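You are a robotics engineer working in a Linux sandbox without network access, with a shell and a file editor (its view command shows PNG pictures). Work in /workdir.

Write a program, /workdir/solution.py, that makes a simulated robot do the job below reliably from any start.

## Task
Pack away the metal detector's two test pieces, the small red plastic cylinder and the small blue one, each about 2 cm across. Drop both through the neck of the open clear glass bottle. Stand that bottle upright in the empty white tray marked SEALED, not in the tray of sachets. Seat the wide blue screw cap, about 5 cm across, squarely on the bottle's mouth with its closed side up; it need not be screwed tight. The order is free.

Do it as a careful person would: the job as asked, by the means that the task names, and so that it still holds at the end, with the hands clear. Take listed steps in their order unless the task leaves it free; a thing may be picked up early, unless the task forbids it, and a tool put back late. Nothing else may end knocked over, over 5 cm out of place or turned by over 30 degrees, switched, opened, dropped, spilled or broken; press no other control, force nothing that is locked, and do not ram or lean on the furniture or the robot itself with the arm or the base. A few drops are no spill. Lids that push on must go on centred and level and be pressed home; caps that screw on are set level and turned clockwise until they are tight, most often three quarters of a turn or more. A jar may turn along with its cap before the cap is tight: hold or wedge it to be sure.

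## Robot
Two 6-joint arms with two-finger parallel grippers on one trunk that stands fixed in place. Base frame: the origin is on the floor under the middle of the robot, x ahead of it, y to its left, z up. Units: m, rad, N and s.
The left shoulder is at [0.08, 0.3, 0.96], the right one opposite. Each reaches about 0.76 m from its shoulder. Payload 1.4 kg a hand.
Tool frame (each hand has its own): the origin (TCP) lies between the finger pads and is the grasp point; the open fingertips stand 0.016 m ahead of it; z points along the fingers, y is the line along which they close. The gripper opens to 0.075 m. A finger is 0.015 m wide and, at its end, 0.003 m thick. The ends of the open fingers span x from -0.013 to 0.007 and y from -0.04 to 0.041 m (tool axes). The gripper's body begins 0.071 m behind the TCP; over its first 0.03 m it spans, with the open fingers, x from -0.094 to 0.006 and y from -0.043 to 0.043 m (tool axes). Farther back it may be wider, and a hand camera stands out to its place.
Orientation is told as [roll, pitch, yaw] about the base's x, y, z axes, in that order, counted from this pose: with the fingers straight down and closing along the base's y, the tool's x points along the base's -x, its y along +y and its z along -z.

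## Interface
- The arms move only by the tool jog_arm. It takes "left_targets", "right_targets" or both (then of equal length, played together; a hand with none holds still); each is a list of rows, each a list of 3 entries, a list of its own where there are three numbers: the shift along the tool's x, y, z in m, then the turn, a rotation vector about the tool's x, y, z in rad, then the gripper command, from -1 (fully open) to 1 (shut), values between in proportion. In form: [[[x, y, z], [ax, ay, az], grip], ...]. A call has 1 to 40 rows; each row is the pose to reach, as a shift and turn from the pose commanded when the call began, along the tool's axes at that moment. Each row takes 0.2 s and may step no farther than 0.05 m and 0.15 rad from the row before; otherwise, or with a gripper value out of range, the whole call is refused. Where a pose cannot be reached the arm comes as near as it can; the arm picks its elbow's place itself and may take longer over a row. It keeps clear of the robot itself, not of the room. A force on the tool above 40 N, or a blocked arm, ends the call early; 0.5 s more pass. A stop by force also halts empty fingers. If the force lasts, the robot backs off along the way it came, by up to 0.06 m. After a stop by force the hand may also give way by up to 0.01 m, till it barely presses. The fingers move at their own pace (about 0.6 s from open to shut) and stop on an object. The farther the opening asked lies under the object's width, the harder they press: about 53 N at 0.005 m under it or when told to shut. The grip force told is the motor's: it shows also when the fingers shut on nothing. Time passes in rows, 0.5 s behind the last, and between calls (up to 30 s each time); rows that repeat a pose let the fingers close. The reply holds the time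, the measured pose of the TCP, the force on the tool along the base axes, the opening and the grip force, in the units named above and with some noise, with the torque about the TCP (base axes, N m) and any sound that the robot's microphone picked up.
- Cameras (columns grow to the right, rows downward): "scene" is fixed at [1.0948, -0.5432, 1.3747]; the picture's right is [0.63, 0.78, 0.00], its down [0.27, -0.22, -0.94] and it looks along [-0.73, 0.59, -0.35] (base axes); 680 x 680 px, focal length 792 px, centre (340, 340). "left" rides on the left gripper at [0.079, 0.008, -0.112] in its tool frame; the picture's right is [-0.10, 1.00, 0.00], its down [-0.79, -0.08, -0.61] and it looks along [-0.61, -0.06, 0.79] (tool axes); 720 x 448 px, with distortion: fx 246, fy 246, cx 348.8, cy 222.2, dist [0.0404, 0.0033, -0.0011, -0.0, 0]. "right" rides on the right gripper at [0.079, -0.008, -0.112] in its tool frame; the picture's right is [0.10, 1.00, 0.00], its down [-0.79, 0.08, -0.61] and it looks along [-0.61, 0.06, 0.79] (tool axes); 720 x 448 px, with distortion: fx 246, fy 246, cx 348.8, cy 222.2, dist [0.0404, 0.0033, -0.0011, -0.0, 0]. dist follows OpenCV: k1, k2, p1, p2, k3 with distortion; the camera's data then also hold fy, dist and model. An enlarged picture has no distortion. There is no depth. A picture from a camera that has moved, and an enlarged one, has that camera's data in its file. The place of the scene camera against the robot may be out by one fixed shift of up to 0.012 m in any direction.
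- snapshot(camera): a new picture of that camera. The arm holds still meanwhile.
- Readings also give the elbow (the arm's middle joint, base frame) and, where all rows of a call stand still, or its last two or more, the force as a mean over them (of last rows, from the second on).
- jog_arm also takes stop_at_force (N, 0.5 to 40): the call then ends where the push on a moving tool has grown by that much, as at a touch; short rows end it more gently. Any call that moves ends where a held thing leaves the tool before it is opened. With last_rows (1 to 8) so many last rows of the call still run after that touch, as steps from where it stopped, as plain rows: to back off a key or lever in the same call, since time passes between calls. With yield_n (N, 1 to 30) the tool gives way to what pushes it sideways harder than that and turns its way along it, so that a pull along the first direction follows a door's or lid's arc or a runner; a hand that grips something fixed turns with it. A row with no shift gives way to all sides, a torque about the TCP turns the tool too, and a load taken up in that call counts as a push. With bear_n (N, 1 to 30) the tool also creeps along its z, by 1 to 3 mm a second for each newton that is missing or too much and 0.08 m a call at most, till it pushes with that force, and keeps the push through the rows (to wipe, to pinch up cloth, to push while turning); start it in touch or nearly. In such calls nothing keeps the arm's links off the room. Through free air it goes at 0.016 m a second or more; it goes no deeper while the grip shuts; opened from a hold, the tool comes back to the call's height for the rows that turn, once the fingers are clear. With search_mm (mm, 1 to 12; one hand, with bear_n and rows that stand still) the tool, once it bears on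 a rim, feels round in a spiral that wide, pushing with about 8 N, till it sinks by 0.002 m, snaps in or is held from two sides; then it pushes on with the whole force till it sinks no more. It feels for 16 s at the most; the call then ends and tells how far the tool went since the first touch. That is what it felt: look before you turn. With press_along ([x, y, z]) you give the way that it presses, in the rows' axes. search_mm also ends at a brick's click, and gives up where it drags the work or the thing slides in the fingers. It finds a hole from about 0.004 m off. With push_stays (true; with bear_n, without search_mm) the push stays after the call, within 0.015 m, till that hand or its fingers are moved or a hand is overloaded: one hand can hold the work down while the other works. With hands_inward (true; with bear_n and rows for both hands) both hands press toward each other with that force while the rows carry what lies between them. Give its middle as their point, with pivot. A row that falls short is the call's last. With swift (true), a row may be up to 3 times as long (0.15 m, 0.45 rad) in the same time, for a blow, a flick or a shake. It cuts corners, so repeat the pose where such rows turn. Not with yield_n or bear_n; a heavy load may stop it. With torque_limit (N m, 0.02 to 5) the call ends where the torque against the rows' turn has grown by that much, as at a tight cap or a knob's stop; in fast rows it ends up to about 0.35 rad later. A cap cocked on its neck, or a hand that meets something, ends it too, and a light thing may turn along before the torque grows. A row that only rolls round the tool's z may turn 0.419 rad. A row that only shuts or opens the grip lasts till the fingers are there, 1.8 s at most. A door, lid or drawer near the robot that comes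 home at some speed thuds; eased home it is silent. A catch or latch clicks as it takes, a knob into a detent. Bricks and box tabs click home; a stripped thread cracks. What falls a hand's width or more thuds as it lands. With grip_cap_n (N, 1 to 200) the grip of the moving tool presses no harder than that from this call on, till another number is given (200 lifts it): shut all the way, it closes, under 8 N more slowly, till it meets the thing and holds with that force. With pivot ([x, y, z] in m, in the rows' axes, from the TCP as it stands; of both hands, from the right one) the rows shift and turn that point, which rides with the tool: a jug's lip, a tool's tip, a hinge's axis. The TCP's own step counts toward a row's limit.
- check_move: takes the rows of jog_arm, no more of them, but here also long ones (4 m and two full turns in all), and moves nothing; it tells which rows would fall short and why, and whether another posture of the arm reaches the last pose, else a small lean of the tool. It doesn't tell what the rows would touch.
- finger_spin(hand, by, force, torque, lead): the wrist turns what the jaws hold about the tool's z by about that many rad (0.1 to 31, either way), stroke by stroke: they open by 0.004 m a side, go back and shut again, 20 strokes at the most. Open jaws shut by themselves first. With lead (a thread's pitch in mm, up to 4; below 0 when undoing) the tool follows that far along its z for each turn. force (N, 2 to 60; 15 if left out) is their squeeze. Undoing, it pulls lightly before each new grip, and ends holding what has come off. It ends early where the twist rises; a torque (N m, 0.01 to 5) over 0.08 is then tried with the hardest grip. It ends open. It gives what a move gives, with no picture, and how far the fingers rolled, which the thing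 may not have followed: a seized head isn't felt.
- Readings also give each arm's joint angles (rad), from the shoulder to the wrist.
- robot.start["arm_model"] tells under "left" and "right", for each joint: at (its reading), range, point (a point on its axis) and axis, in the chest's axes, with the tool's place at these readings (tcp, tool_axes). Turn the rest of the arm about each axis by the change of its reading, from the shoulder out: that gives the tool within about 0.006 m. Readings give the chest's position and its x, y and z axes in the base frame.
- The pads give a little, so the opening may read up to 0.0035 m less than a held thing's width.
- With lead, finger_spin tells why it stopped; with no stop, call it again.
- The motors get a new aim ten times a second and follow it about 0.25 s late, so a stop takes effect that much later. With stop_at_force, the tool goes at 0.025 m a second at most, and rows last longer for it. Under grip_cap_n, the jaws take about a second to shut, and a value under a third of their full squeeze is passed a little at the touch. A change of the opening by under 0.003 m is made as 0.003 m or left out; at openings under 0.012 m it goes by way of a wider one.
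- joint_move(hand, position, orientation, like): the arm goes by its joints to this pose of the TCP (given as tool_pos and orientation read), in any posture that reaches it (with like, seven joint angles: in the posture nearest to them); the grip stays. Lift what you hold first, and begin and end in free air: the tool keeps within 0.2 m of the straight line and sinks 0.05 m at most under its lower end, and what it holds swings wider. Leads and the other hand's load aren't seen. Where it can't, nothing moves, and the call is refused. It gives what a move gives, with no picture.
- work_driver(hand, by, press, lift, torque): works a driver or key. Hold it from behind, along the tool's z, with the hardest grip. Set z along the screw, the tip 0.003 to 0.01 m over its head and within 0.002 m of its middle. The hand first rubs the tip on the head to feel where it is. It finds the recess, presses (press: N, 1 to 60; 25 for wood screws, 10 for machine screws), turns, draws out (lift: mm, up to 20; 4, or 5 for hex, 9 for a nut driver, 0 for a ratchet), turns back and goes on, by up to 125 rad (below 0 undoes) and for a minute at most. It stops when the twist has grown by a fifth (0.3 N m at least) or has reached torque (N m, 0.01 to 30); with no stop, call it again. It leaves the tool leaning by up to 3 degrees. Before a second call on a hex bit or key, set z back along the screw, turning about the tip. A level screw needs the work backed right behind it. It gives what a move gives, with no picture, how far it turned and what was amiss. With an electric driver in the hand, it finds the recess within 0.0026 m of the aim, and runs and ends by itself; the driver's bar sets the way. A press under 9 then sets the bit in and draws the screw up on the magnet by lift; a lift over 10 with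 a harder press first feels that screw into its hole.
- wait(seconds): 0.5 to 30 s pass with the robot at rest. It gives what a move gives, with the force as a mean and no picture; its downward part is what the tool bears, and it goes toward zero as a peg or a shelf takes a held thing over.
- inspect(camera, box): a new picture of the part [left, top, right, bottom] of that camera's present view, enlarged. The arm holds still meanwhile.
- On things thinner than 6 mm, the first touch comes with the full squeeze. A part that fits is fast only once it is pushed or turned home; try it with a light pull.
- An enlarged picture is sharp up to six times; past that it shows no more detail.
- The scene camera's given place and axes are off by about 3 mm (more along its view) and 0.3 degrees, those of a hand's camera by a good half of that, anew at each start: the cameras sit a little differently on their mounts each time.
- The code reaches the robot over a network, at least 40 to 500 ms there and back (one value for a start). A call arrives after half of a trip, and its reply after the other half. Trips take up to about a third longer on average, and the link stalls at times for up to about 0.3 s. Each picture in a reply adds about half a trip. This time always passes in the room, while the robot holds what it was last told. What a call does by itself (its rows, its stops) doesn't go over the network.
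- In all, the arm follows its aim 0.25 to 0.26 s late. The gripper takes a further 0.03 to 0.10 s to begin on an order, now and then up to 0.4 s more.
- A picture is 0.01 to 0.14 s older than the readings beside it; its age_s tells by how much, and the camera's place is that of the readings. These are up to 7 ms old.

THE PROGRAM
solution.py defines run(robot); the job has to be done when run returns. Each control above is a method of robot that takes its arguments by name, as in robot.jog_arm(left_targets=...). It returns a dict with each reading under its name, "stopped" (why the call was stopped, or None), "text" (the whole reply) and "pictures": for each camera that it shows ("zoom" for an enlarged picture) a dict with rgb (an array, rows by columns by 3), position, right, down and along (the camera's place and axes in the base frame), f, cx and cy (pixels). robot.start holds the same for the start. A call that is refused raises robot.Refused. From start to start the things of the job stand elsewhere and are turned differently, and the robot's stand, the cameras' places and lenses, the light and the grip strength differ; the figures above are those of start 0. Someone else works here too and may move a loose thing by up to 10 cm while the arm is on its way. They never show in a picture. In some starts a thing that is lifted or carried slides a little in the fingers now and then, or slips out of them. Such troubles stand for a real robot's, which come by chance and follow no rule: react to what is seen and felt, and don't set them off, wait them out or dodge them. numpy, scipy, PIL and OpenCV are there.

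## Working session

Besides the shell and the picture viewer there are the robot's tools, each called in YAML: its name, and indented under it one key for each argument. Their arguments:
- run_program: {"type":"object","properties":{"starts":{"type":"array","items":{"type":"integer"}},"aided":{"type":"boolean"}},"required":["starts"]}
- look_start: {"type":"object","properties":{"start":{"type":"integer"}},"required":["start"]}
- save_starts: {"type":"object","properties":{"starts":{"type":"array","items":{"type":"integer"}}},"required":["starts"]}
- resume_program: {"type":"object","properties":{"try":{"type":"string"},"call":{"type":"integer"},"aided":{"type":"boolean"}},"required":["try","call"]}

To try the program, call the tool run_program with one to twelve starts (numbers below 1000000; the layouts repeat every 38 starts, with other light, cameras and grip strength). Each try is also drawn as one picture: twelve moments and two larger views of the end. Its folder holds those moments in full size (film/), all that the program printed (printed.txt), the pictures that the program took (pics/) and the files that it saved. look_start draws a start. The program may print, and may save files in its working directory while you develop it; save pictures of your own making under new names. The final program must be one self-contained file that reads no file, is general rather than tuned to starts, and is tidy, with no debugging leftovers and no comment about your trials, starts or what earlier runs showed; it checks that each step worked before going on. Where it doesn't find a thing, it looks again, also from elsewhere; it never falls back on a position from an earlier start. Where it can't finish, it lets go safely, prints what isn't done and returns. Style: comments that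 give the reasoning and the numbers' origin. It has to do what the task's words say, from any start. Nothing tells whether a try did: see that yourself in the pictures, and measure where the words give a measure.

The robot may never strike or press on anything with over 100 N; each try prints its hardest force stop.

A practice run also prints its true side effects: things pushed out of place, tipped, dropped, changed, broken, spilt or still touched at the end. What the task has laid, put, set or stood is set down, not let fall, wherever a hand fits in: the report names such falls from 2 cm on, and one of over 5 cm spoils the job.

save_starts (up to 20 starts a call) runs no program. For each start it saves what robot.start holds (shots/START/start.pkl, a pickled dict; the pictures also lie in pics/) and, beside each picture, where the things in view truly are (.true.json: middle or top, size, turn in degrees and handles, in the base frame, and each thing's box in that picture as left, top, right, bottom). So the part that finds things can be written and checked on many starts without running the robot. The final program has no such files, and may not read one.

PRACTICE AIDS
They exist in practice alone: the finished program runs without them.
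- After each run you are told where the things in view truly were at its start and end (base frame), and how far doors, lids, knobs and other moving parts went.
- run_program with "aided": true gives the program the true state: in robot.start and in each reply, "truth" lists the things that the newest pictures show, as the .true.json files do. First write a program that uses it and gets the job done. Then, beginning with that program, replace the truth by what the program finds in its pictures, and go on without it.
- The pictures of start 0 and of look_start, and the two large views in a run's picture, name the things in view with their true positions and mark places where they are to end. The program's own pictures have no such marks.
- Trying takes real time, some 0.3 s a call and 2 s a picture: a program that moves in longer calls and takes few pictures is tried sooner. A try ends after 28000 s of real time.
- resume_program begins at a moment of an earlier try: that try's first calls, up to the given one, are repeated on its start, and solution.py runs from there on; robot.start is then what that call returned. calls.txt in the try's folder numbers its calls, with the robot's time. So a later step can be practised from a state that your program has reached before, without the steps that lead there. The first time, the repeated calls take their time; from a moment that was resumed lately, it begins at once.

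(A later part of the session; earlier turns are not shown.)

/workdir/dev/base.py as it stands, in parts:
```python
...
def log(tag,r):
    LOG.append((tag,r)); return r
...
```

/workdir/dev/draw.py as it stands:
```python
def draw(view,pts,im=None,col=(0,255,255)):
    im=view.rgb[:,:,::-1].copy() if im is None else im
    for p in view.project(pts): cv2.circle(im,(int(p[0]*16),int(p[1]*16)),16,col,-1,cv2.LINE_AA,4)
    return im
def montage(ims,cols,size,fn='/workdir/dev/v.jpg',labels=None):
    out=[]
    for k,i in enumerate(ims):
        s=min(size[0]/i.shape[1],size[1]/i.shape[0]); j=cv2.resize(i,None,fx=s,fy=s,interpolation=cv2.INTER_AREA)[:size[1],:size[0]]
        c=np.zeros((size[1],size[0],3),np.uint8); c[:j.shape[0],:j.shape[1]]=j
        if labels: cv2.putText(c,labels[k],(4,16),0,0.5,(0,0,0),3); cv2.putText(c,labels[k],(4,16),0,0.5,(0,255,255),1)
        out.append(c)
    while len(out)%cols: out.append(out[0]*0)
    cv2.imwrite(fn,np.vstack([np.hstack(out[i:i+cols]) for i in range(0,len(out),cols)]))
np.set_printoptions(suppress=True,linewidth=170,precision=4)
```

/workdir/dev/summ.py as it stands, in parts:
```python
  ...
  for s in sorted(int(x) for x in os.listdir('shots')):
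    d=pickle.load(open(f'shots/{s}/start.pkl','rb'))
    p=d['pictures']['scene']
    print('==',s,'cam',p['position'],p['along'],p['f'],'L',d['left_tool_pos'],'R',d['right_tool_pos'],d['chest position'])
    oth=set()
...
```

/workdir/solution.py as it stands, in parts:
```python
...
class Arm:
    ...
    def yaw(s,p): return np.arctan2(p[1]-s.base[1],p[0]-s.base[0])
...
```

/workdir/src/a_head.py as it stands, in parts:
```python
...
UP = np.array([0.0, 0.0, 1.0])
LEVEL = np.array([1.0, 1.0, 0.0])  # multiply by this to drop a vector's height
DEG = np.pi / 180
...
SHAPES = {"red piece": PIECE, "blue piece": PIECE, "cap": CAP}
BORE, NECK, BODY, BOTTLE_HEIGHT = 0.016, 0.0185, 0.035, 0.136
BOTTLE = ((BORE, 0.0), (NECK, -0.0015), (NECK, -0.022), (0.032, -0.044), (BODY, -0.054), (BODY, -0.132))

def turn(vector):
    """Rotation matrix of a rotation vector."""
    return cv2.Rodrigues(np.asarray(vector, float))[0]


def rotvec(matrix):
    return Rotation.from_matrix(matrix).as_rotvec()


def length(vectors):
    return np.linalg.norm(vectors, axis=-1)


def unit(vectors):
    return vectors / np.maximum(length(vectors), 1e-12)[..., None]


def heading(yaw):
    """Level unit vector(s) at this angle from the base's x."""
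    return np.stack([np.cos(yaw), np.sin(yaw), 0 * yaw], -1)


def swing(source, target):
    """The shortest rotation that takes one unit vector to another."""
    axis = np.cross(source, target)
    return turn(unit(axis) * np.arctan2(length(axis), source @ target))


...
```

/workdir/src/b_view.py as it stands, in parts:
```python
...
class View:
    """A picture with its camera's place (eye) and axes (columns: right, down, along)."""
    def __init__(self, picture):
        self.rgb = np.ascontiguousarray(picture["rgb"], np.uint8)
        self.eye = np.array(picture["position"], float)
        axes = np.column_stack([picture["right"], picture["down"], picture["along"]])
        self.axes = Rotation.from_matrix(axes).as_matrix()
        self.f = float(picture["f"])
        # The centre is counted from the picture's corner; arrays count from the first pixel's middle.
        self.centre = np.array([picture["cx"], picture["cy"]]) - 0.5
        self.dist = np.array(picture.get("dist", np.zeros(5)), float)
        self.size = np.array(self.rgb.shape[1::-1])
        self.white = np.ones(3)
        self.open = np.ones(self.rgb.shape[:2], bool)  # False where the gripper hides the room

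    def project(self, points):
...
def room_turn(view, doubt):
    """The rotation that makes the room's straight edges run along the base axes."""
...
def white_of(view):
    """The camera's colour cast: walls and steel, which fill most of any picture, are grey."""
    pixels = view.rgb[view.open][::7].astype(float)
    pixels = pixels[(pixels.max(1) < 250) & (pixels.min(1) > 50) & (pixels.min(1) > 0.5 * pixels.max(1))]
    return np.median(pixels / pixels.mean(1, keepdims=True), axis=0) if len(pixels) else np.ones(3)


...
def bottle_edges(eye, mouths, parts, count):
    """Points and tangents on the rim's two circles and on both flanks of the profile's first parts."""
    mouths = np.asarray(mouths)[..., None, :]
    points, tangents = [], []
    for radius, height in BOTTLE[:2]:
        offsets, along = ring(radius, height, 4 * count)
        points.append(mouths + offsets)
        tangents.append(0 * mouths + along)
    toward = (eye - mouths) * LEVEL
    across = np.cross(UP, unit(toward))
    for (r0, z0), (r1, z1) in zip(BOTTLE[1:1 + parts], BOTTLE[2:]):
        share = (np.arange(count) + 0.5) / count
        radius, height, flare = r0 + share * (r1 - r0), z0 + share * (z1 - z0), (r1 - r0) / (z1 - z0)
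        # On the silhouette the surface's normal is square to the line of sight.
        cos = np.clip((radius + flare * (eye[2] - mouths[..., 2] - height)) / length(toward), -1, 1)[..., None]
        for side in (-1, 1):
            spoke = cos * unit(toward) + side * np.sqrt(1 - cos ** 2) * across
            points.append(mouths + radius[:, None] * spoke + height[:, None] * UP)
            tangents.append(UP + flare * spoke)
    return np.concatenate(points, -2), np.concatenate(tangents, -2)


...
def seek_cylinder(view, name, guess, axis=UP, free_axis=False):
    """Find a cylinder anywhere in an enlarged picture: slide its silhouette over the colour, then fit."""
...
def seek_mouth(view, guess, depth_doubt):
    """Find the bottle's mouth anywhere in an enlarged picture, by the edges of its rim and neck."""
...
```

View /workdir/dev/v.jpg

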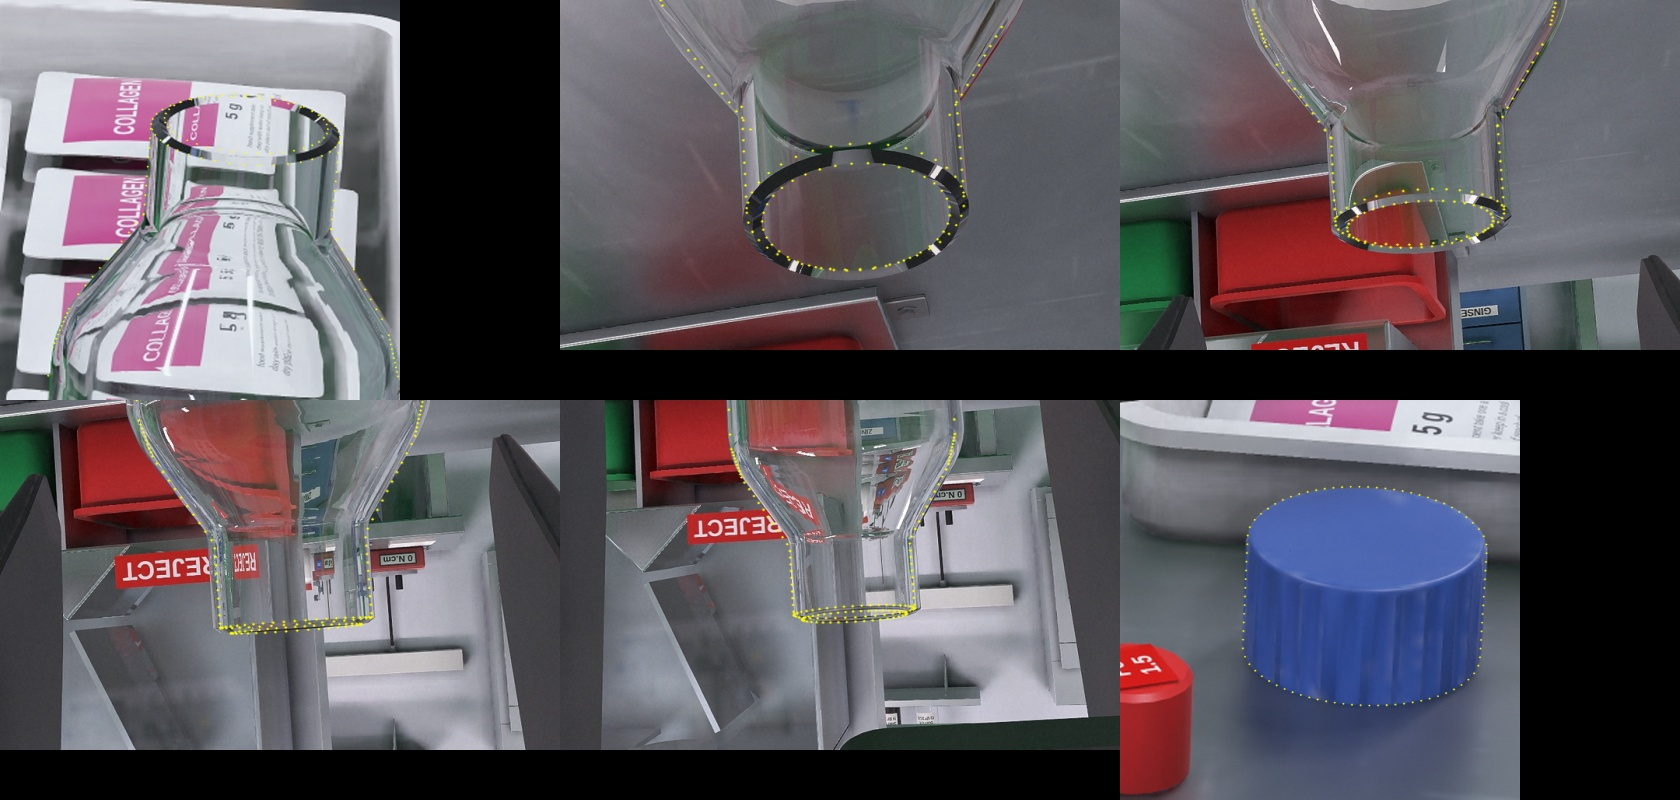

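```bash
cd /workdir; python3 - <<'E'
import pickle,time
for f in ('src/a_head.py','src/b_view.py','dev/draw.py'): exec(open(f).read())
L=pickle.load(open('runs/004_start5/log.pkl','rb'))
P=[View(p) for t,r in L if t in('zoom','snap') for c,p in r['pictures'].items()]
M=np.array([0.62,0.239,1.016]); ims=[]
for i in (3,5,7,9):
    P[i].open[170:,130:570]=False
    T=room_turn(P[i],0.08); P[i+1].axes=T@P[i+1].axes; P[i].axes=T@P[i].axes
best=None
for ri in (0.0155,0.0157,0.016):
  for dz in (0.0003,0,-0.0003,-0.0006):
    BOTTLE=((ri,0),(NECK,dz))+BOTTLE[2:]
    R=[seek_mouth(P[i],M,0.015) for i in (1,4,6,8,10)]
    print(ri,dz,[round(float(r[2]),2) for r in R],[((r[0]-M)*1e3).round(1).tolist() for r in R[1:]])
    s=sum(r[2] for r in R[:3])
    if best is None or s>best[0]: best=(s,BOTTLE,R)
_,BOTTLE,R=best
for i,r in zip((1,4,6,8),R):
    im=draw(P[i],bottle_edges(P[i].eye,r[0],4,6)[0]); u,v=P[i].project(r[0]).astype(int); ims.append(cv2.resize(im[max(0,v-110):v+110,u-180:u+180],None,fx=2,fy=2,interpolation=cv2.INTER_CUBIC))
montage(ims,2,(720,440))
E
```

```text
0.0155 0.0003 [0.63, 0.81, 0.57, 0.56, 0.62] [[-0.7, -0.5, 0.4], [-0.5, 0.0, 0.6], [18.6, 22.8, 7.3], [19.5, -4.4, 3.5]]
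0.0155 0 [0.65, 0.8, 0.56, 0.57, 0.6] [[-0.6, -0.5, 0.4], [-0.1, -0.0, 0.6], [20.1, -2.6, 2.5], [14.8, -3.5, 3.2]]
0.0155 -0.0003 [0.61, 0.74, 0.62, 0.6, 0.58] [[-0.3, -0.5, 0.3], [0.4, -0.1, 0.7], [20.5, -1.5, 2.6], [14.2, -2.6, 3.2]]
0.0155 -0.0006 [0.49, 0.59, 0.55, 0.53, 0.56] [[-0.5, -0.5, 0.4], [5.4, -0.7, -1.0], [20.1, 22.7, 9.9], [19.6, -4.5, 3.2]]
0.0157 0.0003 [0.58, 0.77, 0.54, 0.57, 0.58] [[-0.6, -0.5, 0.2], [-0.4, 0.0, 0.5], [13.5, 23.2, 7.1], [19.5, -4.5, 3.5]]
0.0157 0 [0.59, 0.75, 0.52, 0.58, 0.61] [[-0.3, -0.5, 0.1], [0.2, -0.1, 0.4], [24.1, -4.4, 2.7], [20.1, -2.3, 3.7]]
0.0157 -0.0003 [0.55, 0.69, 0.56, 0.59, 0.6] [[0.4, -0.6, -0.2], [-0.1, -0.0, 0.9], [20.5, -1.5, 2.6], [4.9, -1.3, 2.4]]
0.0157 -0.0006 [0.48, 0.56, 0.5, 0.53, 0.57] [[0.4, -0.6, -0.2], [14.3, -3.9, -4.0], [20.0, 22.7, 9.9], [20.1, -4.6, 3.3]]
0.016 0.0003 [0.49, 0.62, 0.52, 0.56, 0.6] [[-0.5, -0.5, 0.0], [-0.2, 0.0, 0.4], [16.9, 22.7, 7.3], [16.1, -3.7, 3.1]]
0.016 0 [0.47, 0.6, 0.51, 0.55, 0.61] [[-0.1, -0.6, -0.1], [0.1, -0.1, 0.5], [20.8, -2.7, 2.5], [25.8, -3.5, 4.3]]
0.016 -0.0003 [0.46, 0.54, 0.5, 0.58, 0.59] [[1.9, -1.1, -1.1], [14.3, -3.9, -4.2], [20.4, -2.6, 2.6], [14.9, -2.7, 3.4]]
0.016 -0.0006 [0.49, 0.54, 0.54, 0.46, 0.59] [[3.7, -1.2, -2.2], [10.3, -1.9, -2.8], [28.6, 23.2, 7.6], [8.4, -0.8, 2.6]]
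```

View /workdir/dev/v.jpg

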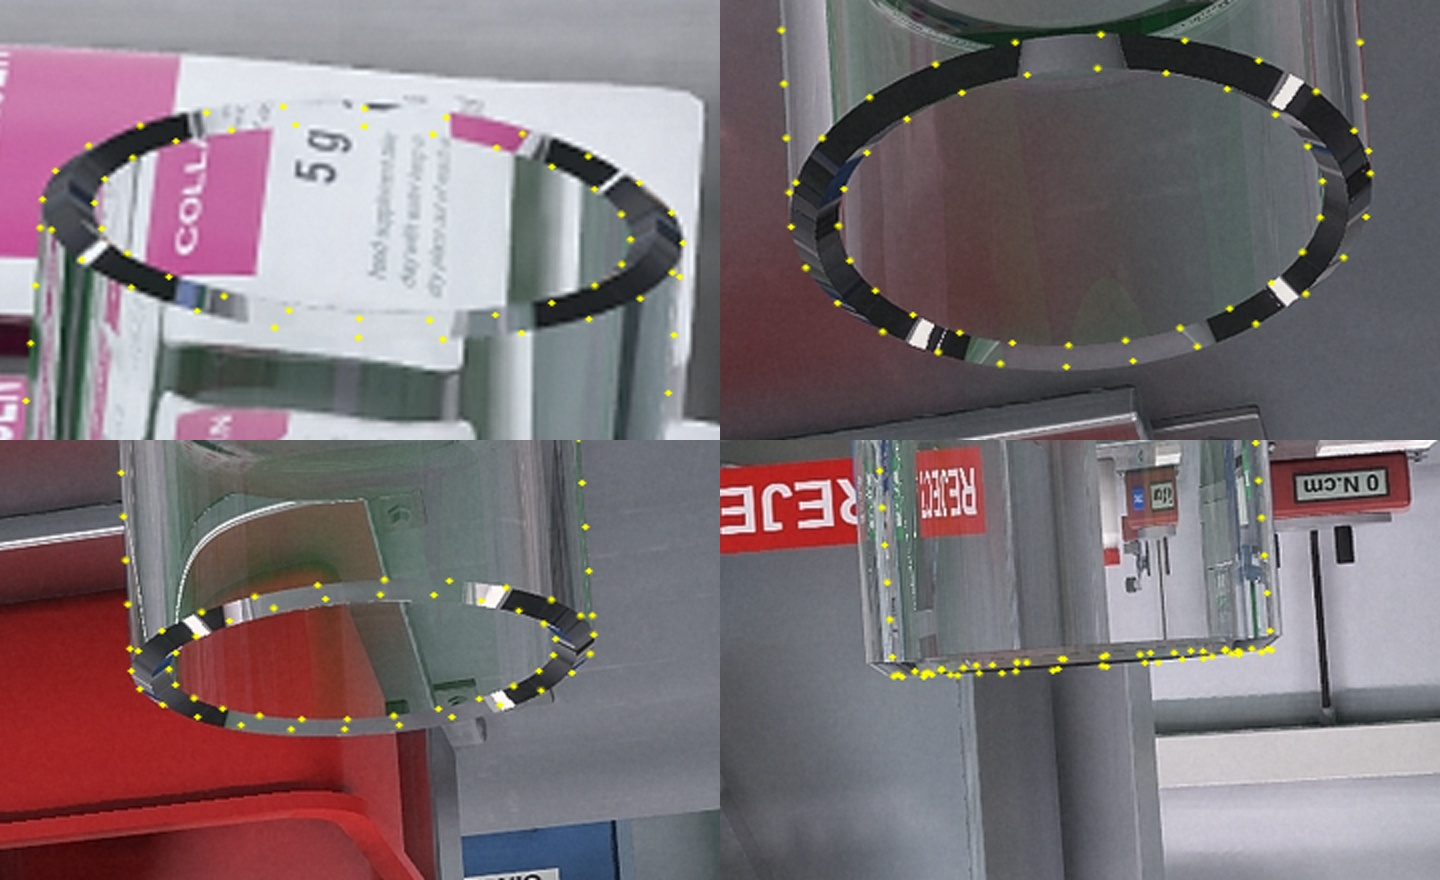

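```bash
cd /workdir; python3 - <<'E'
s=open('src/a_head.py').read()
s=s.replace("BORE, NECK, BODY, BOTTLE_HEIGHT = 0.016,","BORE, NECK, BODY, BOTTLE_HEIGHT = 0.0155,").replace("BOTTLE = ((BORE, 0.0),","BOTTLE = ((0.017, 0.0),")
open('src/a_head.py','w').write(s)
s=open('src/b_view.py').read()
old=s[s.index("    points, tangents = [], []\n    for radius, height in BOTTLE[:2]"):s.index("    for (r0, z0), (r1, z1) in zip")]
new='''    toward = (eye - mouths) * LEVEL
    across = np.cross(UP, unit(toward))
    points, tangents = [], []
    # The rim is a ridge between two bevels: from above, the outer bevel's foot shows on the near side
    # and the inner one's on the far side.
    angle = (((np.arange(2 * count) + 0.5) / (2 * count) - 0.5) * np.pi)[:, None]
    for side, foot in ((1, NECK), (-1, BORE)):
        spoke = side * (np.cos(angle) * unit(toward) + np.sin(angle) * across)
        for radius, height in (BOTTLE[0], (foot, BOTTLE[1][1])):
            points.append(mouths + radius * spoke + height * UP)
            tangents.append(np.cross(UP, spoke))
'''
open('src/b_view.py','w').write(s.replace(old,new))
import pickle,time
for f in ('src/a_head.py','src/b_view.py','dev/draw.py'): exec(open(f).read())
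L=pickle.load(open('runs/004_start5/log.pkl','rb'))
P=[View(p) for t,r in L if t in('zoom','snap') for c,p in r['pictures'].items()]
M=np.array([0.62,0.239,1.016]); ims=[]
for i in (3,5,7,9):
    P[i].open[170:,130:570]=False
    T=room_turn(P[i],0.08); P[i+1].axes=T@P[i+1].axes; P[i].axes=T@P[i].axes
for BORE in (0.0153,0.0155,0.0157):
  for dz in (-0.0012,-0.0015,-0.0018):
    BOTTLE=(((BORE+NECK)/2,0),(NECK,dz))+BOTTLE[2:]
    R=[seek_mouth(P[i],M,0.015) for i in (1,4,6,8,10)]
    print(BORE,dz,[round(float(r[2]),2) for r in R],[((r[0]-M)*1e3).round(1).tolist() for r in R[1:]])
# the gripper's outline in each hand camera
L=pickle.load(open('runs/003_start19/log.pkl','rb'))
for side in ('left','right'):
    A=np.array([r['pictures'][side]['rgb'] for t,r in L[1:] if side in r['pictures']])
    im=A.mean(0).astype(np.uint8)[:,:,::-1].copy()
    for x in range(0,720,50): cv2.line(im,(x,0),(x,448),(0,200,200),1); cv2.putText(im,str(x),(x+2,12),0,0.4,(0,0,0))
    for y in range(0,448,50): cv2.line(im,(0,y),(720,y),(0,200,200),1); cv2.putText(im,str(y),(2,y-2),0,0.4,(0,0,0))
    ims.append(im)
montage(ims,2,(720,448))
for s in range(0,20,3):
    d=pickle.load(open(f'shots/{s}/start.pkl','rb')); p=d['pictures']['left']
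    R=Rotation.from_euler('xyz',d['left_orientation']).as_matrix()@np.diag([-1,1,-1])
    print(s,p['f'],p['fy'],p['cx'],p['cy'],p['dist'],R.T@(p['position']-d['left_tool_pos']),R.T@p['along'])
E
```

```text
0.0153 -0.0012 [0.7, 0.84, 0.77, 0.52, 0.7] [[-0.8, -0.5, 1.7], [-0.3, 0.0, 1.8], [18.9, 22.8, 8.7], [19.3, -2.2, 3.5]]
0.0153 -0.0015 [0.58, 0.75, 0.69, 0.67, 0.71] [[-0.6, -0.5, 1.9], [-0.2, 0.0, 2.1], [20.1, -2.6, 2.6], [20.6, -2.5, 3.9]]
0.0153 -0.0018 [0.45, 0.64, 0.51, 0.59, 0.67] [[-0.9, -0.5, 2.4], [-0.3, 0.0, 2.5], [18.5, 22.8, 9.2], [21.4, -2.6, 4.2]]
0.0155 -0.0012 [0.68, 0.85, 0.76, 0.53, 0.7] [[-0.5, -0.5, 1.5], [0.0, -0.0, 1.7], [9.6, 22.2, 8.6], [20.2, -2.4, 3.6]]
0.0155 -0.0015 [0.6, 0.74, 0.7, 0.6, 0.71] [[-0.4, -0.5, 1.7], [0.2, -0.1, 1.9], [4.0, -1.3, 2.2], [20.9, -2.5, 3.9]]
0.0155 -0.0018 [0.45, 0.63, 0.5, 0.58, 0.68] [[-0.6, -0.5, 2.2], [-0.1, -0.0, 2.3], [18.6, 22.8, 9.2], [21.7, -2.7, 4.2]]
0.0157 -0.0012 [0.68, 0.85, 0.73, 0.54, 0.71] [[-0.1, -0.6, 1.2], [0.5, -0.1, 1.5], [9.6, 22.2, 8.7], [20.9, -2.5, 3.7]]
0.0157 -0.0015 [0.63, 0.79, 0.68, 0.65, 0.73] [[-0.1, -0.6, 1.2], [0.5, -0.2, 1.7], [19.8, -2.5, 2.6], [24.7, -3.3, 4.3]]
0.0157 -0.0018 [0.47, 0.62, 0.48, 0.57, 0.67] [[-0.3, -0.5, 1.9], [0.3, -0.1, 2.2], [18.7, 22.8, 9.2], [22.0, -2.7, 4.3]]
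0 246.0 246.0 348.8 222.2 [ 0.0404  0.0033 -0.0011 -0.      0.    ] [ 0.0789  0.008  -0.1125] [-0.6089 -0.0615  0.7908]
3 246.0 246.0 348.8 222.2 [ 0.0404  0.0033 -0.0011 -0.      0.    ] [ 0.0792  0.008  -0.1125] [-0.61   -0.0585  0.7903]
6 246.0 246.0 348.8 222.2 [ 0.0404  0.0033 -0.0011 -0.      0.    ] [ 0.0789  0.0083 -0.1127] [-0.6085 -0.0589  0.7914]
9 246.0 246.0 348.8 222.2 [ 0.0404  0.0033 -0.0011 -0.      0.    ] [ 0.0791  0.0083 -0.1126] [-0.6095 -0.061   0.7904]
12 246.0 246.0 348.8 222.2 [ 0.0404  0.0033 -0.0011 -0.      0.    ] [ 0.0791  0.0081 -0.1128] [-0.6098 -0.0591  0.7903]
15 246.0 246.0 348.8 222.2 [ 0.0404  0.0033 -0.0011 -0.      0.    ] [ 0.079   0.0084 -0.1127] [-0.6096 -0.0591  0.7905]
18 246.0 246.0 348.8 222.2 [ 0.0404  0.0033 -0.0011 -0.      0.    ] [ 0.0791  0.0084 -0.1125] [-0.608  -0.0609  0.7916]
```

View /workdir/dev/v.jpg

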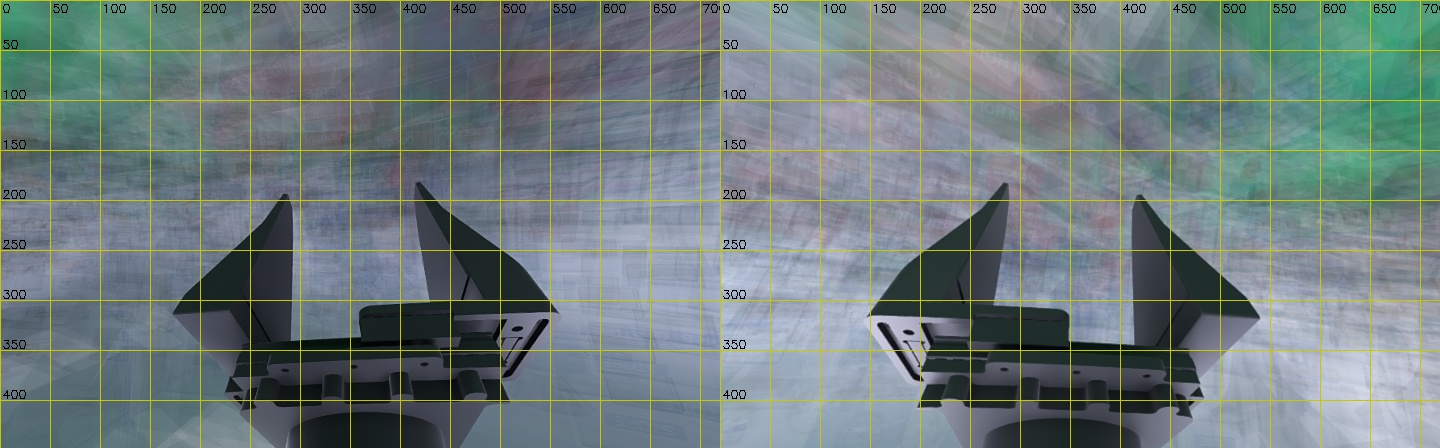

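```bash
cd /workdir; sed -i 's/(NECK, -0.0015)/(NECK, -0.0012)/' src/a_head.py; cat > src/d_arm.py <<'E'

# ---------------------------------------------------------------- arms

FINGERS_DOWN = np.diag([-1.0, 1.0, -1.0])  # tool axes at orientation zero
WIDEST = 0.075


class Setback(Exception):
    """A step did not work; the job looks afresh and tries again."""


def attitude(yaw, tilt, roll=0.0):
    """Tool axes with the fingers tilted from straight down toward the heading yaw."""
    return turn([0, 0, yaw]) @ turn([0, -tilt, 0]) @ FINGERS_DOWN @ turn([0, 0, roll])


def between(start, end, step, turn_step=0.11):
    """Poses on the straight way from one pose to another, without the first."""
    shift, spin = end[0] - start[0], rotvec(end[1] @ start[1].T)
    count = int(max(1, np.ceil(length(shift) / step), np.ceil(length(spin) / turn_step)))
    return [(start[0] + shift * k / count, turn(spin * k / count) @ start[1]) for k in range(1, count + 1)]


def finger_corners(opening, side):
    """A finger is a pyramid, from its thin tip to a root 24 mm thick (tool axes)."""
    corners = np.array([[0.006, 0, 0.016], [0.002, 0.003, 0.016], [0.007, 0, -0.063],
                        [0.007, 0.025, -0.063], [-0.02, 0.025, -0.063], [-0.065, 0, -0.063]])
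    return (corners + [0, opening / 2, 0]) * [1, side, 1]


class Kinematics:
    """The arm as robot.start describes it."""
    JOINTS = [0, 1, 3, 4, 5, 6]  # the third of the seven readings has no joint behind it

    def __init__(self, start, side):
        model, chest = start["arm_model"][side], np.array(start["chest position"])
        self.at, self.limits, self.points, self.axes = (
            np.array(model[key], float)[self.JOINTS] for key in ("at", "range", "point", "axis"))
        self.points, self.axes = self.points + chest, unit(self.axes)
        self.tcp = model["tcp"] + chest
        self.tool = Rotation.from_matrix(np.transpose(model["tool_axes"])).as_matrix()
        upper, lower = unit(np.diff(self.points[1:4], axis=0))
        self.straight = self.at[2] - np.arccos(upper @ lower)  # the elbow's reading at full stretch
        self.limits += [0.04, -0.04]
        self.limits[2, 0] = self.straight + 0.12

    def forward(self, angles):
        """TCP, tool axes and Jacobian."""
        rotation, offset, axes, points = np.eye(3), np.zeros(3), [], []
        for axis, point, change in zip(self.axes, self.points, angles - self.at):
            axes.append(rotation @ axis)
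            points.append(rotation @ point + offset)
            rotation = rotation @ turn(axis * change)
            offset = points[-1] - rotation @ point
        tcp = rotation @ self.tcp + offset
        return tcp, rotation @ self.tool, np.hstack([np.cross(axes, tcp - points), axes]).T

    def inverse(self, tcp, tool):
        """Joint angles for this pose with the elbow up, or None if it is out of reach."""
        angles = self.at
        for _ in range(25):
            place, axes, jacobian = self.forward(angles)
            miss = np.r_[tcp - place, 0.3 * cv2.Rodrigues(tool @ axes.T)[0][:, 0]]
            if length(miss) < 3e-4:
                return angles
            jacobian[3:] *= 0.3
            step = np.linalg.solve(jacobian.T @ jacobian + 1e-4 * np.eye(6), jacobian.T @ miss)
            angles = np.clip(angles + step * min(1, 0.5 / np.abs(step).max()), *self.limits.T)
        return None


class Camera:
    """The fixed scene camera, and what the hands' cameras share with it."""

    def __init__(self, robot, name):
        self.robot, self.name = robot, name
        self.view = None

    def place(self, view):
        return view

    def look(self):
        self.view = self.place(View(self.robot.snapshot(camera=self.name)["pictures"][self.name]))
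        self.view.white = white_of(self.view)
        return self.view

    def enlarge(self, point, radius):
        """An enlarged picture of a ball round this point, from where the last look was taken."""
        pixels = self.view.project(point + radius * np.vstack([np.eye(3), -np.eye(3)]) @ self.view.axes.T)
        half = np.maximum(np.ptp(pixels, axis=0) / 2, self.view.size / 12)  # sharp up to six times
        half = np.minimum(half, self.view.size / 2)
        middle = np.clip((pixels.min(0) + pixels.max(0)) / 2, half, self.view.size - half)
        box = np.r_[middle - half, middle + half].tolist()
        view = self.place(View(self.robot.inspect(camera=self.name, box=box)["pictures"]["zoom"]))
        view.white = self.view.white
        return view


class Hand(Camera):
    """One arm with its gripper and camera. Poses given to it are true ones, not the motors' readings."""

    def __init__(self, robot, side):
        super().__init__(robot, side)
        self.arm = Kinematics(robot.start, side)
        self.base = self.arm.points[0] * LEVEL
        self.reply = robot.start
        self.aim = self.reading()  # the pose last commanded, which rows count from
        self.gap = WIDEST  # the opening last commanded
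        self.twist, self.shift = np.eye(3), np.zeros(3)  # true pose against the reading
        self.doubt = 5 * DEG

    def value(self, key):
        return np.array(self.reply[f"{self.name}_{key}"], float)

    def reading(self):
        return self.value("tool_pos"), Rotation.from_euler("xyz", self.value("orientation")).as_matrix() @ FINGERS_DOWN

    def pose(self):
        tcp, tool = self.reading()
        return tcp + self.shift, tool @ self.twist

    def as_reading(self, tcp, tool):
        return tcp - self.shift, tool @ self.twist.T

    def bearing(self, point):
        return np.arctan2(point[1] - self.base[1], point[0] - self.base[0])

    def bend(self, tcp, tool):
        """How far the elbow is from straight at this pose; 0 if the pose is out of reach."""
        angles = self.arm.inverse(*self.as_reading(tcp, tool))
        return 0.0 if angles is None else angles[2] - self.arm.straight

    def place(self, view):
        """Put a picture's camera where it truly is, and mask the gripper."""
        (read_tcp, read_tool), (tcp, tool) = self.reading(), self.pose()
        view.eye, view.axes = tcp + tool @ read_tool.T @ (view.eye - read_tcp), tool @ read_tool.T @ view.axes
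        body = np.array(list(itertools.product((0.007, -0.09), (-0.065, 0.065), (-0.06, -0.13))))
        hidden = np.zeros(view.open.shape, np.uint8)
        for corners in [body] + [finger_corners(self.value("opening"), side) for side in (-1, 1)]:
            cv2.fillConvexPoly(hidden, cv2.convexHull(view.project(tcp + corners @ tool.T).astype(np.int32)), 1)
        view.open = hidden == 0
        return view

    def look(self):
        """Take a picture, and learn from the room's edges in it how the hand is truly turned."""
        view = super().look()
        tcp, tool = self.pose()
        correction = room_turn(view, self.doubt)
        self.twist, self.doubt = self.twist @ tool.T @ correction @ tool, 0.7 * DEG
        view.eye, view.axes = tcp + correction @ (view.eye - tcp), correction @ view.axes
        return view

    def play(self, aims, **options):
        """Command a series of poses, given as the motors read them."""
        grip = 1 - 2 * self.gap / WIDEST
        for first in range(0, len(aims), 40):
            batch = aims[first:first + 40]
            origin, axes = self.aim
            rows = [[((tcp - origin) @ axes).tolist(), rotvec(axes.T @ tool).tolist(), grip] for tcp, tool in batch]
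            self.reply = self.robot.jog_arm(**{f"{self.name}_targets": rows}, **options)
            self.aim = batch[-1]
            if self.reply["stopped"]:
                self.aim = self.reading()
                raise Setback(f"the {self.name} arm stopped: {self.reply['stopped']}")

    def move(self, *poses, step=0.03):
        aims = [self.aim]
        for pose in poses:
            aims += between(aims[-1], self.as_reading(*pose), step)
        self.play(aims[1:])

    def settle(self, tcp, tool, across=0.001, height=0.003, step=0.01):
        """Go to a pose and work off what the joints' friction leaves; they stick most in height."""
        goal, goal_tool = self.as_reading(tcp, tool)
        if length(goal - self.reading()[0]) > 0.008:
            self.move((tcp, tool), step=step)
        for _ in range(8):
            place, axes = self.reading()
            miss = goal - place
            if length(miss[:2]) < across and abs(miss[2]) < height:
                break
            lead = np.clip(self.aim[0] + 0.7 * miss - goal, -0.015, 0.015)
            spin = np.clip(rotvec(self.aim[1] @ goal_tool.T) + 0.4 * rotvec(goal_tool @ axes.T), -0.03, 0.03)
            self.play(between(self.aim, (goal + lead, turn(spin) @ goal_tool), step))

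    def set_gap(self, gap, **options):
        """Open or shut the fingers; returns the opening that they reach."""
        self.gap = gap
        self.play([self.aim] * 3, **options)
        return self.value("opening")

E
cat > dev/devlog.py <<'E'

import pickle
np.set_printoptions(suppress=True,linewidth=170,precision=4)
LOG=[]
def log(tag,*a): LOG.append((tag,)+a)
def flush(): pickle.dump(LOG,open('log.pkl','wb'))
def vd(v): return dict(v.__dict__)
def tr(r,name): return [t for t in r.get('truth',[]) if t['name']==name]
def extra(r): return [l for l in r['text'].split('\n') if not l.startswith(('left','right','chest','time'))]
E
cat > dev/e5.py <<'E'
def state(robot,tag):
    r=robot.snapshot(camera='scene'); c=tr(r,'cap'); b=tr(r,'lab bottle')
    if not(c and b):
        r=robot.snapshot(camera='left'); c=tr(r,'cap'); b=tr(r,'lab bottle')
    print(tag,[(t['centre'],t['yaw'],t['tilt']) for t in c+b])
def run(robot):
    h=Hand(robot,'left'); C=np.array(tr(robot.start,'cap')[0]['centre']); M=np.array(tr(robot.start,'lab bottle')[0]['centre'])+0.068*UP
    h.move((np.array([0.32,0.3,1.02]),attitude(0,0.35)),(np.array([0.38,0.3,1.05]),attitude(0,0.7))); h.look(); h.look()
    tilt=45*DEG; A=attitude(h.bearing(C)+0.25,tilt); u=heading(h.bearing(C)+0.25)
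    h.gap=0.062
    h.move((C-0.04*u+0.07*UP,A)); h.settle(C-0.03*u+0.045*UP,A,0.003); h.look(); v=h.enlarge(C,0.045); c,a,q=seek_cylinder(v,'cap',C); log('cap',vd(v),c,a); print('cap',c,q)
    G=c+0.007*UP; h.settle(G+0.03*UP,A,0.002); h.settle(G,A,0.0015,0.002); print('at',h.pose()[0]-G)
    print('open',h.set_gap(0,grip_cap_n=25),h.value('grasp_force')); state(robot,'gripped')
    h.move((G+0.04*UP-0.02*u,A),(np.r_[(G-0.02*u)[:2],1.07],A),step=0.015)
    A=attitude(h.bearing(M),tilt); H=M+0.042*UP; print(h.bend(H,A))
    h.move((H-0.02*heading(h.bearing(M))+0.01*UP,A),step=0.015); h.settle(H,A)
    for k in range(2):
        h.look(); p,R=h.pose(); v=h.enlarge(p-0.02*UP,0.045); v.open[:]=True
        c,a,q=seek_cylinder(v,'cap',p-0.007*UP,free_axis=True); m,_,q2=seek_mouth(v,M,0.012); log('both',vd(v),c,a,m)
        print('held',c,a,q,'mouth',m,q2); state(robot,'hover')
        S=swing(a,UP); A=S@R; off=S@(p-c); H=m+0.033*UP+off; h.settle(H,A)
    for dz in (0.026,0.020,0.016):
        h.settle(m+dz*UP+off,A,0.0008,0.0025)
    state(robot,'entry')
    for dz in (0.010,0.004,-0.002,-0.008,-0.014,-0.02):
        h.settle(m+dz*UP+off,A,0.0015,0.004); print(dz,h.pose()[0]-off-m,h.value('force'),extra(h.reply))
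    state(robot,'down'); h.look(); v=h.enlarge(m,0.045); log('down',vd(v))
    try: h.play([h.aim]*15,bear_n=25)
    except Setback as e: print(e)
    print(h.pose()[0]-off-m,h.value('force'),extra(h.reply)); state(robot,'pressed'); h.aim=h.reading()
    h.set_gap(0.07); state(robot,'released'); p,R=h.pose()
    h.move((p+0.03*UP-0.03*u,R),(p+0.04*UP-0.1*u,R),step=0.01); state(robot,'away')
    flush()
E
cat src/*.py dev/devlog.py dev/e5.py > solution.py
```

```text
(no output)
```

run_program:
  starts: [5]
  aided: true

```text
start 5: the program ran to its end; ended at 129 s after 133 calls; force stops 0; side effects: lab bottle tipped; lab bottle/cap lies loose on lab bottle, it isn't pressed or screwed on; picture: runs/006_start5/film.png
truly, at the start (base frame, m): test piece middle [0.579, 0.059, 0.891], turned 132.0 degrees; lab bottle middle [0.62, 0.239, 0.948], turned 67.0 degrees; test piece middle [0.49, 0.202, 0.891], turned 118.0 degrees; tray middle [0.57, -0.189, 0.9], turned -13.0 degrees; cap middle [0.53, 0.26, 0.893], turned 90.0 degrees; powder sachet middle [0.529, 0.346, 0.888], turned 89.0 degrees; powder sachet middle [0.527, 0.417, 0.888], turned 88.0 degrees; powder sachet middle [0.527, 0.417, 0.896], turned 87.0 degrees; powder sachet middle [0.614, 0.346, 0.896], turned 92.0 degrees; powder sachet middle [0.527, 0.484, 0.888], turned 93.0 degrees; powder sachet middle [0.527, 0.484, 0.896], turned 90.0 degrees; tray middle [0.57, 0.45, 0.895], turned -90.0 degrees; powder sachet middle [0.615, 0.415, 0.896], turned 90.0 degrees; powder sachet middle [0.526, 0.553, 0.888], turned 91.0 degrees; powder sachet middle [0.614, 0.484, 0.888], turned 89.0 degrees; powder sachet middle [0.614, 0.484, 0.896], turned 89.0 degrees
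truly, at the end (base frame, m): test piece middle [0.579, 0.059, 0.891], turned 132.0 degrees; lab bottle middle [0.553, 0.126, 0.915], turned 103.0 degrees; tray middle [0.57, -0.189, 0.9], turned -13.0 degrees; cap middle [0.65, 0.174, 0.893], turned 67.0 degrees; powder sachet middle [0.614, 0.346, 0.896], turned 92.0 degrees; powder sachet middle [0.615, 0.415, 0.896], turned 90.0 degrees; powder sachet middle [0.615, 0.415, 0.888], turned 89.0 degrees; tray middle [0.57, 0.45, 0.895], turned -90.0 degrees; desiccant canister middle [0.579, -0.431, 0.894], turned 80.0 degrees; desiccant canister middle [0.578, -0.472, 0.894], turned -72.0 degrees; desiccant dish middle [0.6, -0.45, 0.891], turned 90.0 degrees; powder sachet middle [0.527, 0.484, 0.896], turned 90.0 degrees; powder sachet middle [0.614, 0.484, 0.896], turned 89.0 degrees; powder sachet middle [0.614, 0.484, 0.888], turned 89.0 degrees; desiccant canister middle [0.621, -0.431, 0.894], turned 66.0 degrees; desiccant canister middle [0.621, -0.471, 0.894], turned -154.0 degrees
cap [0.531  0.2622 0.8921] 0.92395747
at [ 0.0007 -0.0006  0.0018]
open 0.0454 20.9
gripped [([0.53, 0.262, 0.893], 89.0, 0), ([0.586, 0.158, 0.948], 67.0, 0)]
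0.4265517606848427
held [0.6184 0.2413 1.0519] [ 0.0074 -0.0089  0.9999] 0.92612904 mouth [0.6131 0.182  1.0367] 0.1937232879673956
hover [([0.619, 0.239, 1.053], 72.0, 0), ([0.586, 0.158, 0.948], 67.0, 0)]
held [0.6124 0.1827 1.0725] [-0.0121  0.0028  0.9999] 0.9028081 mouth [0.6167 0.1374 1.0444] 0.22509282333929806
hover [([0.614, 0.181, 1.074], 73.0, 1), ([0.586, 0.158, 0.948], 67.0, 0)]
entry [([0.614, 0.18, 1.054], 73.0, 0), ([0.586, 0.158, 0.948], 67.0, 0)]
0.01 [-0.0029  0.0442  0.0029] [-2.1  0.7 -0.1] []
0.004 [-0.003   0.0433 -0.0033] [-6.9  2.3 -4.2] []
-0.002 [-0.003   0.0439 -0.0089] [-6.1  1.7 -3.9] []
-0.008 [ 0.      0.0434 -0.0171] [ 5.4 -1.4  3.2] []
-0.014 [-0.0006  0.044  -0.0175] [-0.3  0.   1.2] []
-0.02 [ 0.0016  0.0439 -0.0165] [-1.4  1.1  4.4] []
down [([0.619, 0.182, 1.031], 73.0, 4), ([0.586, 0.162, 0.949], 70.0, 2)]
[ 0.0376  0.0399 -0.1153] [-8.7  1.3 -2.1] []
pressed [([0.652, 0.176, 0.926], 70.0, 5), ([0.553, 0.126, 0.915], 103.0, 90)]
released [([0.65, 0.174, 0.893], 67.0, 0), ([0.553, 0.126, 0.915], 103.0, 90)]
away [([0.65, 0.174, 0.893], 67.0, 0), ([0.553, 0.126, 0.915], 103.0, 90)]
```

```bash
cd /workdir; python3 - <<'E'
s=open('dev/e5.py').read()
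s=s.replace("for t in c+b])\n","for t in c+b])\n    return np.array(b[0]['centre'])+0.068*UP if b else None\n").replace("; state(robot,'gripped')","; M=state(robot,'gripped')")
s=s.replace("state(robot,'hover')\n","state(robot,'hover'); assert q2>0.5\n")
open('dev/e5.py','w').write(s)
E
cat src/*.py dev/devlog.py dev/e5.py > solution.py
```

```text
(no output)
```

run_program:
  starts: [5]
  aided: true

```text
start 5: the program ran to its end; ended at 93 s after 98 calls; force stops 0; side effects: lab bottle tipped; lab bottle/cap lies loose on lab bottle, it isn't pressed or screwed on; picture: runs/007_start5/film.png
truly, at the start (base frame, m): test piece middle [0.579, 0.059, 0.891], turned 132.0 degrees; lab bottle middle [0.62, 0.239, 0.948], turned 67.0 degrees; test piece middle [0.49, 0.202, 0.891], turned 118.0 degrees; tray middle [0.57, -0.189, 0.9], turned -13.0 degrees; cap middle [0.53, 0.26, 0.893], turned 90.0 degrees; powder sachet middle [0.529, 0.346, 0.888], turned 89.0 degrees; powder sachet middle [0.527, 0.417, 0.888], turned 88.0 degrees; powder sachet middle [0.527, 0.417, 0.896], turned 87.0 degrees; powder sachet middle [0.614, 0.346, 0.896], turned 92.0 degrees; powder sachet middle [0.527, 0.484, 0.888], turned 93.0 degrees; powder sachet middle [0.527, 0.484, 0.896], turned 90.0 degrees; tray middle [0.57, 0.45, 0.895], turned -90.0 degrees; powder sachet middle [0.615, 0.415, 0.896], turned 90.0 degrees; powder sachet middle [0.526, 0.553, 0.888], turned 91.0 degrees; powder sachet middle [0.614, 0.484, 0.888], turned 89.0 degrees; powder sachet middle [0.614, 0.484, 0.896], turned 89.0 degrees
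truly, at the end (base frame, m): test piece middle [0.579, 0.059, 0.891], turned 132.0 degrees; lab bottle middle [0.638, 0.152, 0.914], turned 78.0 degrees; test piece middle [0.48, 0.202, 0.891], turned 109.0 degrees; tray middle [0.57, -0.189, 0.9], turned -13.0 degrees; cap middle [0.701, 0.097, 0.893], turned 159.0 degrees; powder sachet middle [0.529, 0.346, 0.888], turned 89.0 degrees; powder sachet middle [0.614, 0.346, 0.896], turned 92.0 degrees; powder sachet middle [0.527, 0.417, 0.896], turned 87.0 degrees; powder sachet middle [0.527, 0.417, 0.888], turned 88.0 degrees; powder sachet middle [0.615, 0.415, 0.896], turned 90.0 degrees; desiccant canister middle [0.579, -0.431, 0.894], turned 80.0 degrees; powder sachet middle [0.615, 0.415, 0.888], turned 89.0 degrees; tray middle [0.57, 0.45, 0.895], turned -90.0 degrees; desiccant canister middle [0.578, -0.472, 0.894], turned -72.0 degrees; desiccant dish middle [0.6, -0.45, 0.891], turned 90.0 degrees; powder sachet middle [0.527, 0.484, 0.896], turned 90.0 degrees
cap [0.5309 0.2623 0.8921] 0.91219205
at [ 0.0005 -0.0002  0.0005]
open 0.0454 20.9
gripped [([0.53, 0.262, 0.893], 89.0, 0), ([0.563, 0.164, 0.948], 69.0, 0)]
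0.8389767643181798
held [0.5641 0.1663 1.0535] [ 0.0036 -0.0124  0.9999] 0.916004 mouth [0.5638 0.1645 1.0162] 0.788528200800869
hover [([0.564, 0.165, 1.054], 66.0, 1), ([0.563, 0.164, 0.948], 69.0, 0)]
held [0.5634 0.1646 1.0465] [ 0.0109 -0.0137  0.9998] 0.91445786 mouth [0.5639 0.1647 1.0168] 0.7147246404591213
hover [([0.564, 0.163, 1.046], 65.0, 1), ([0.563, 0.164, 0.948], 69.0, 0)]
entry [([0.564, 0.161, 1.035], 65.0, 0), ([0.563, 0.164, 0.948], 69.0, 0)]
0.01 [ 0.0014 -0.0003  0.0119] [ 5.8 -2.   3.6] []
0.004 [ 0.0002 -0.0001  0.0124] [ 7.2 -2.1  6.1] []
-0.002 [0.0022 0.0004 0.0122] [ 4.4 -2.7  4.4] []
-0.008 [ 0.0016 -0.      0.0094] [ 1.6 -0.2  5.1] []
-0.014 [ 0.008  -0.0002  0.0086] [ 2.1 -0.9  4.3] []
-0.02 [ 0.0112 -0.0009  0.0082] [ 3.4 -1.9  5.3] []
down [([0.576, 0.16, 1.028], 65.0, 8), ([0.581, 0.159, 0.948], 64.0, 0)]
[ 0.0793 -0.0151 -0.0034] [-3.1  0.   7.3] []
pressed [([0.645, 0.146, 1.02], 65.0, 16), ([0.62, 0.151, 0.952], 66.0, 33)]
released [([0.762, 0.049, 0.906], -136.0, 91), ([0.639, 0.151, 0.914], 79.0, 91)]
away [([0.701, 0.097, 0.893], 159.0, 180), ([0.638, 0.152, 0.914], 78.0, 91)]
```

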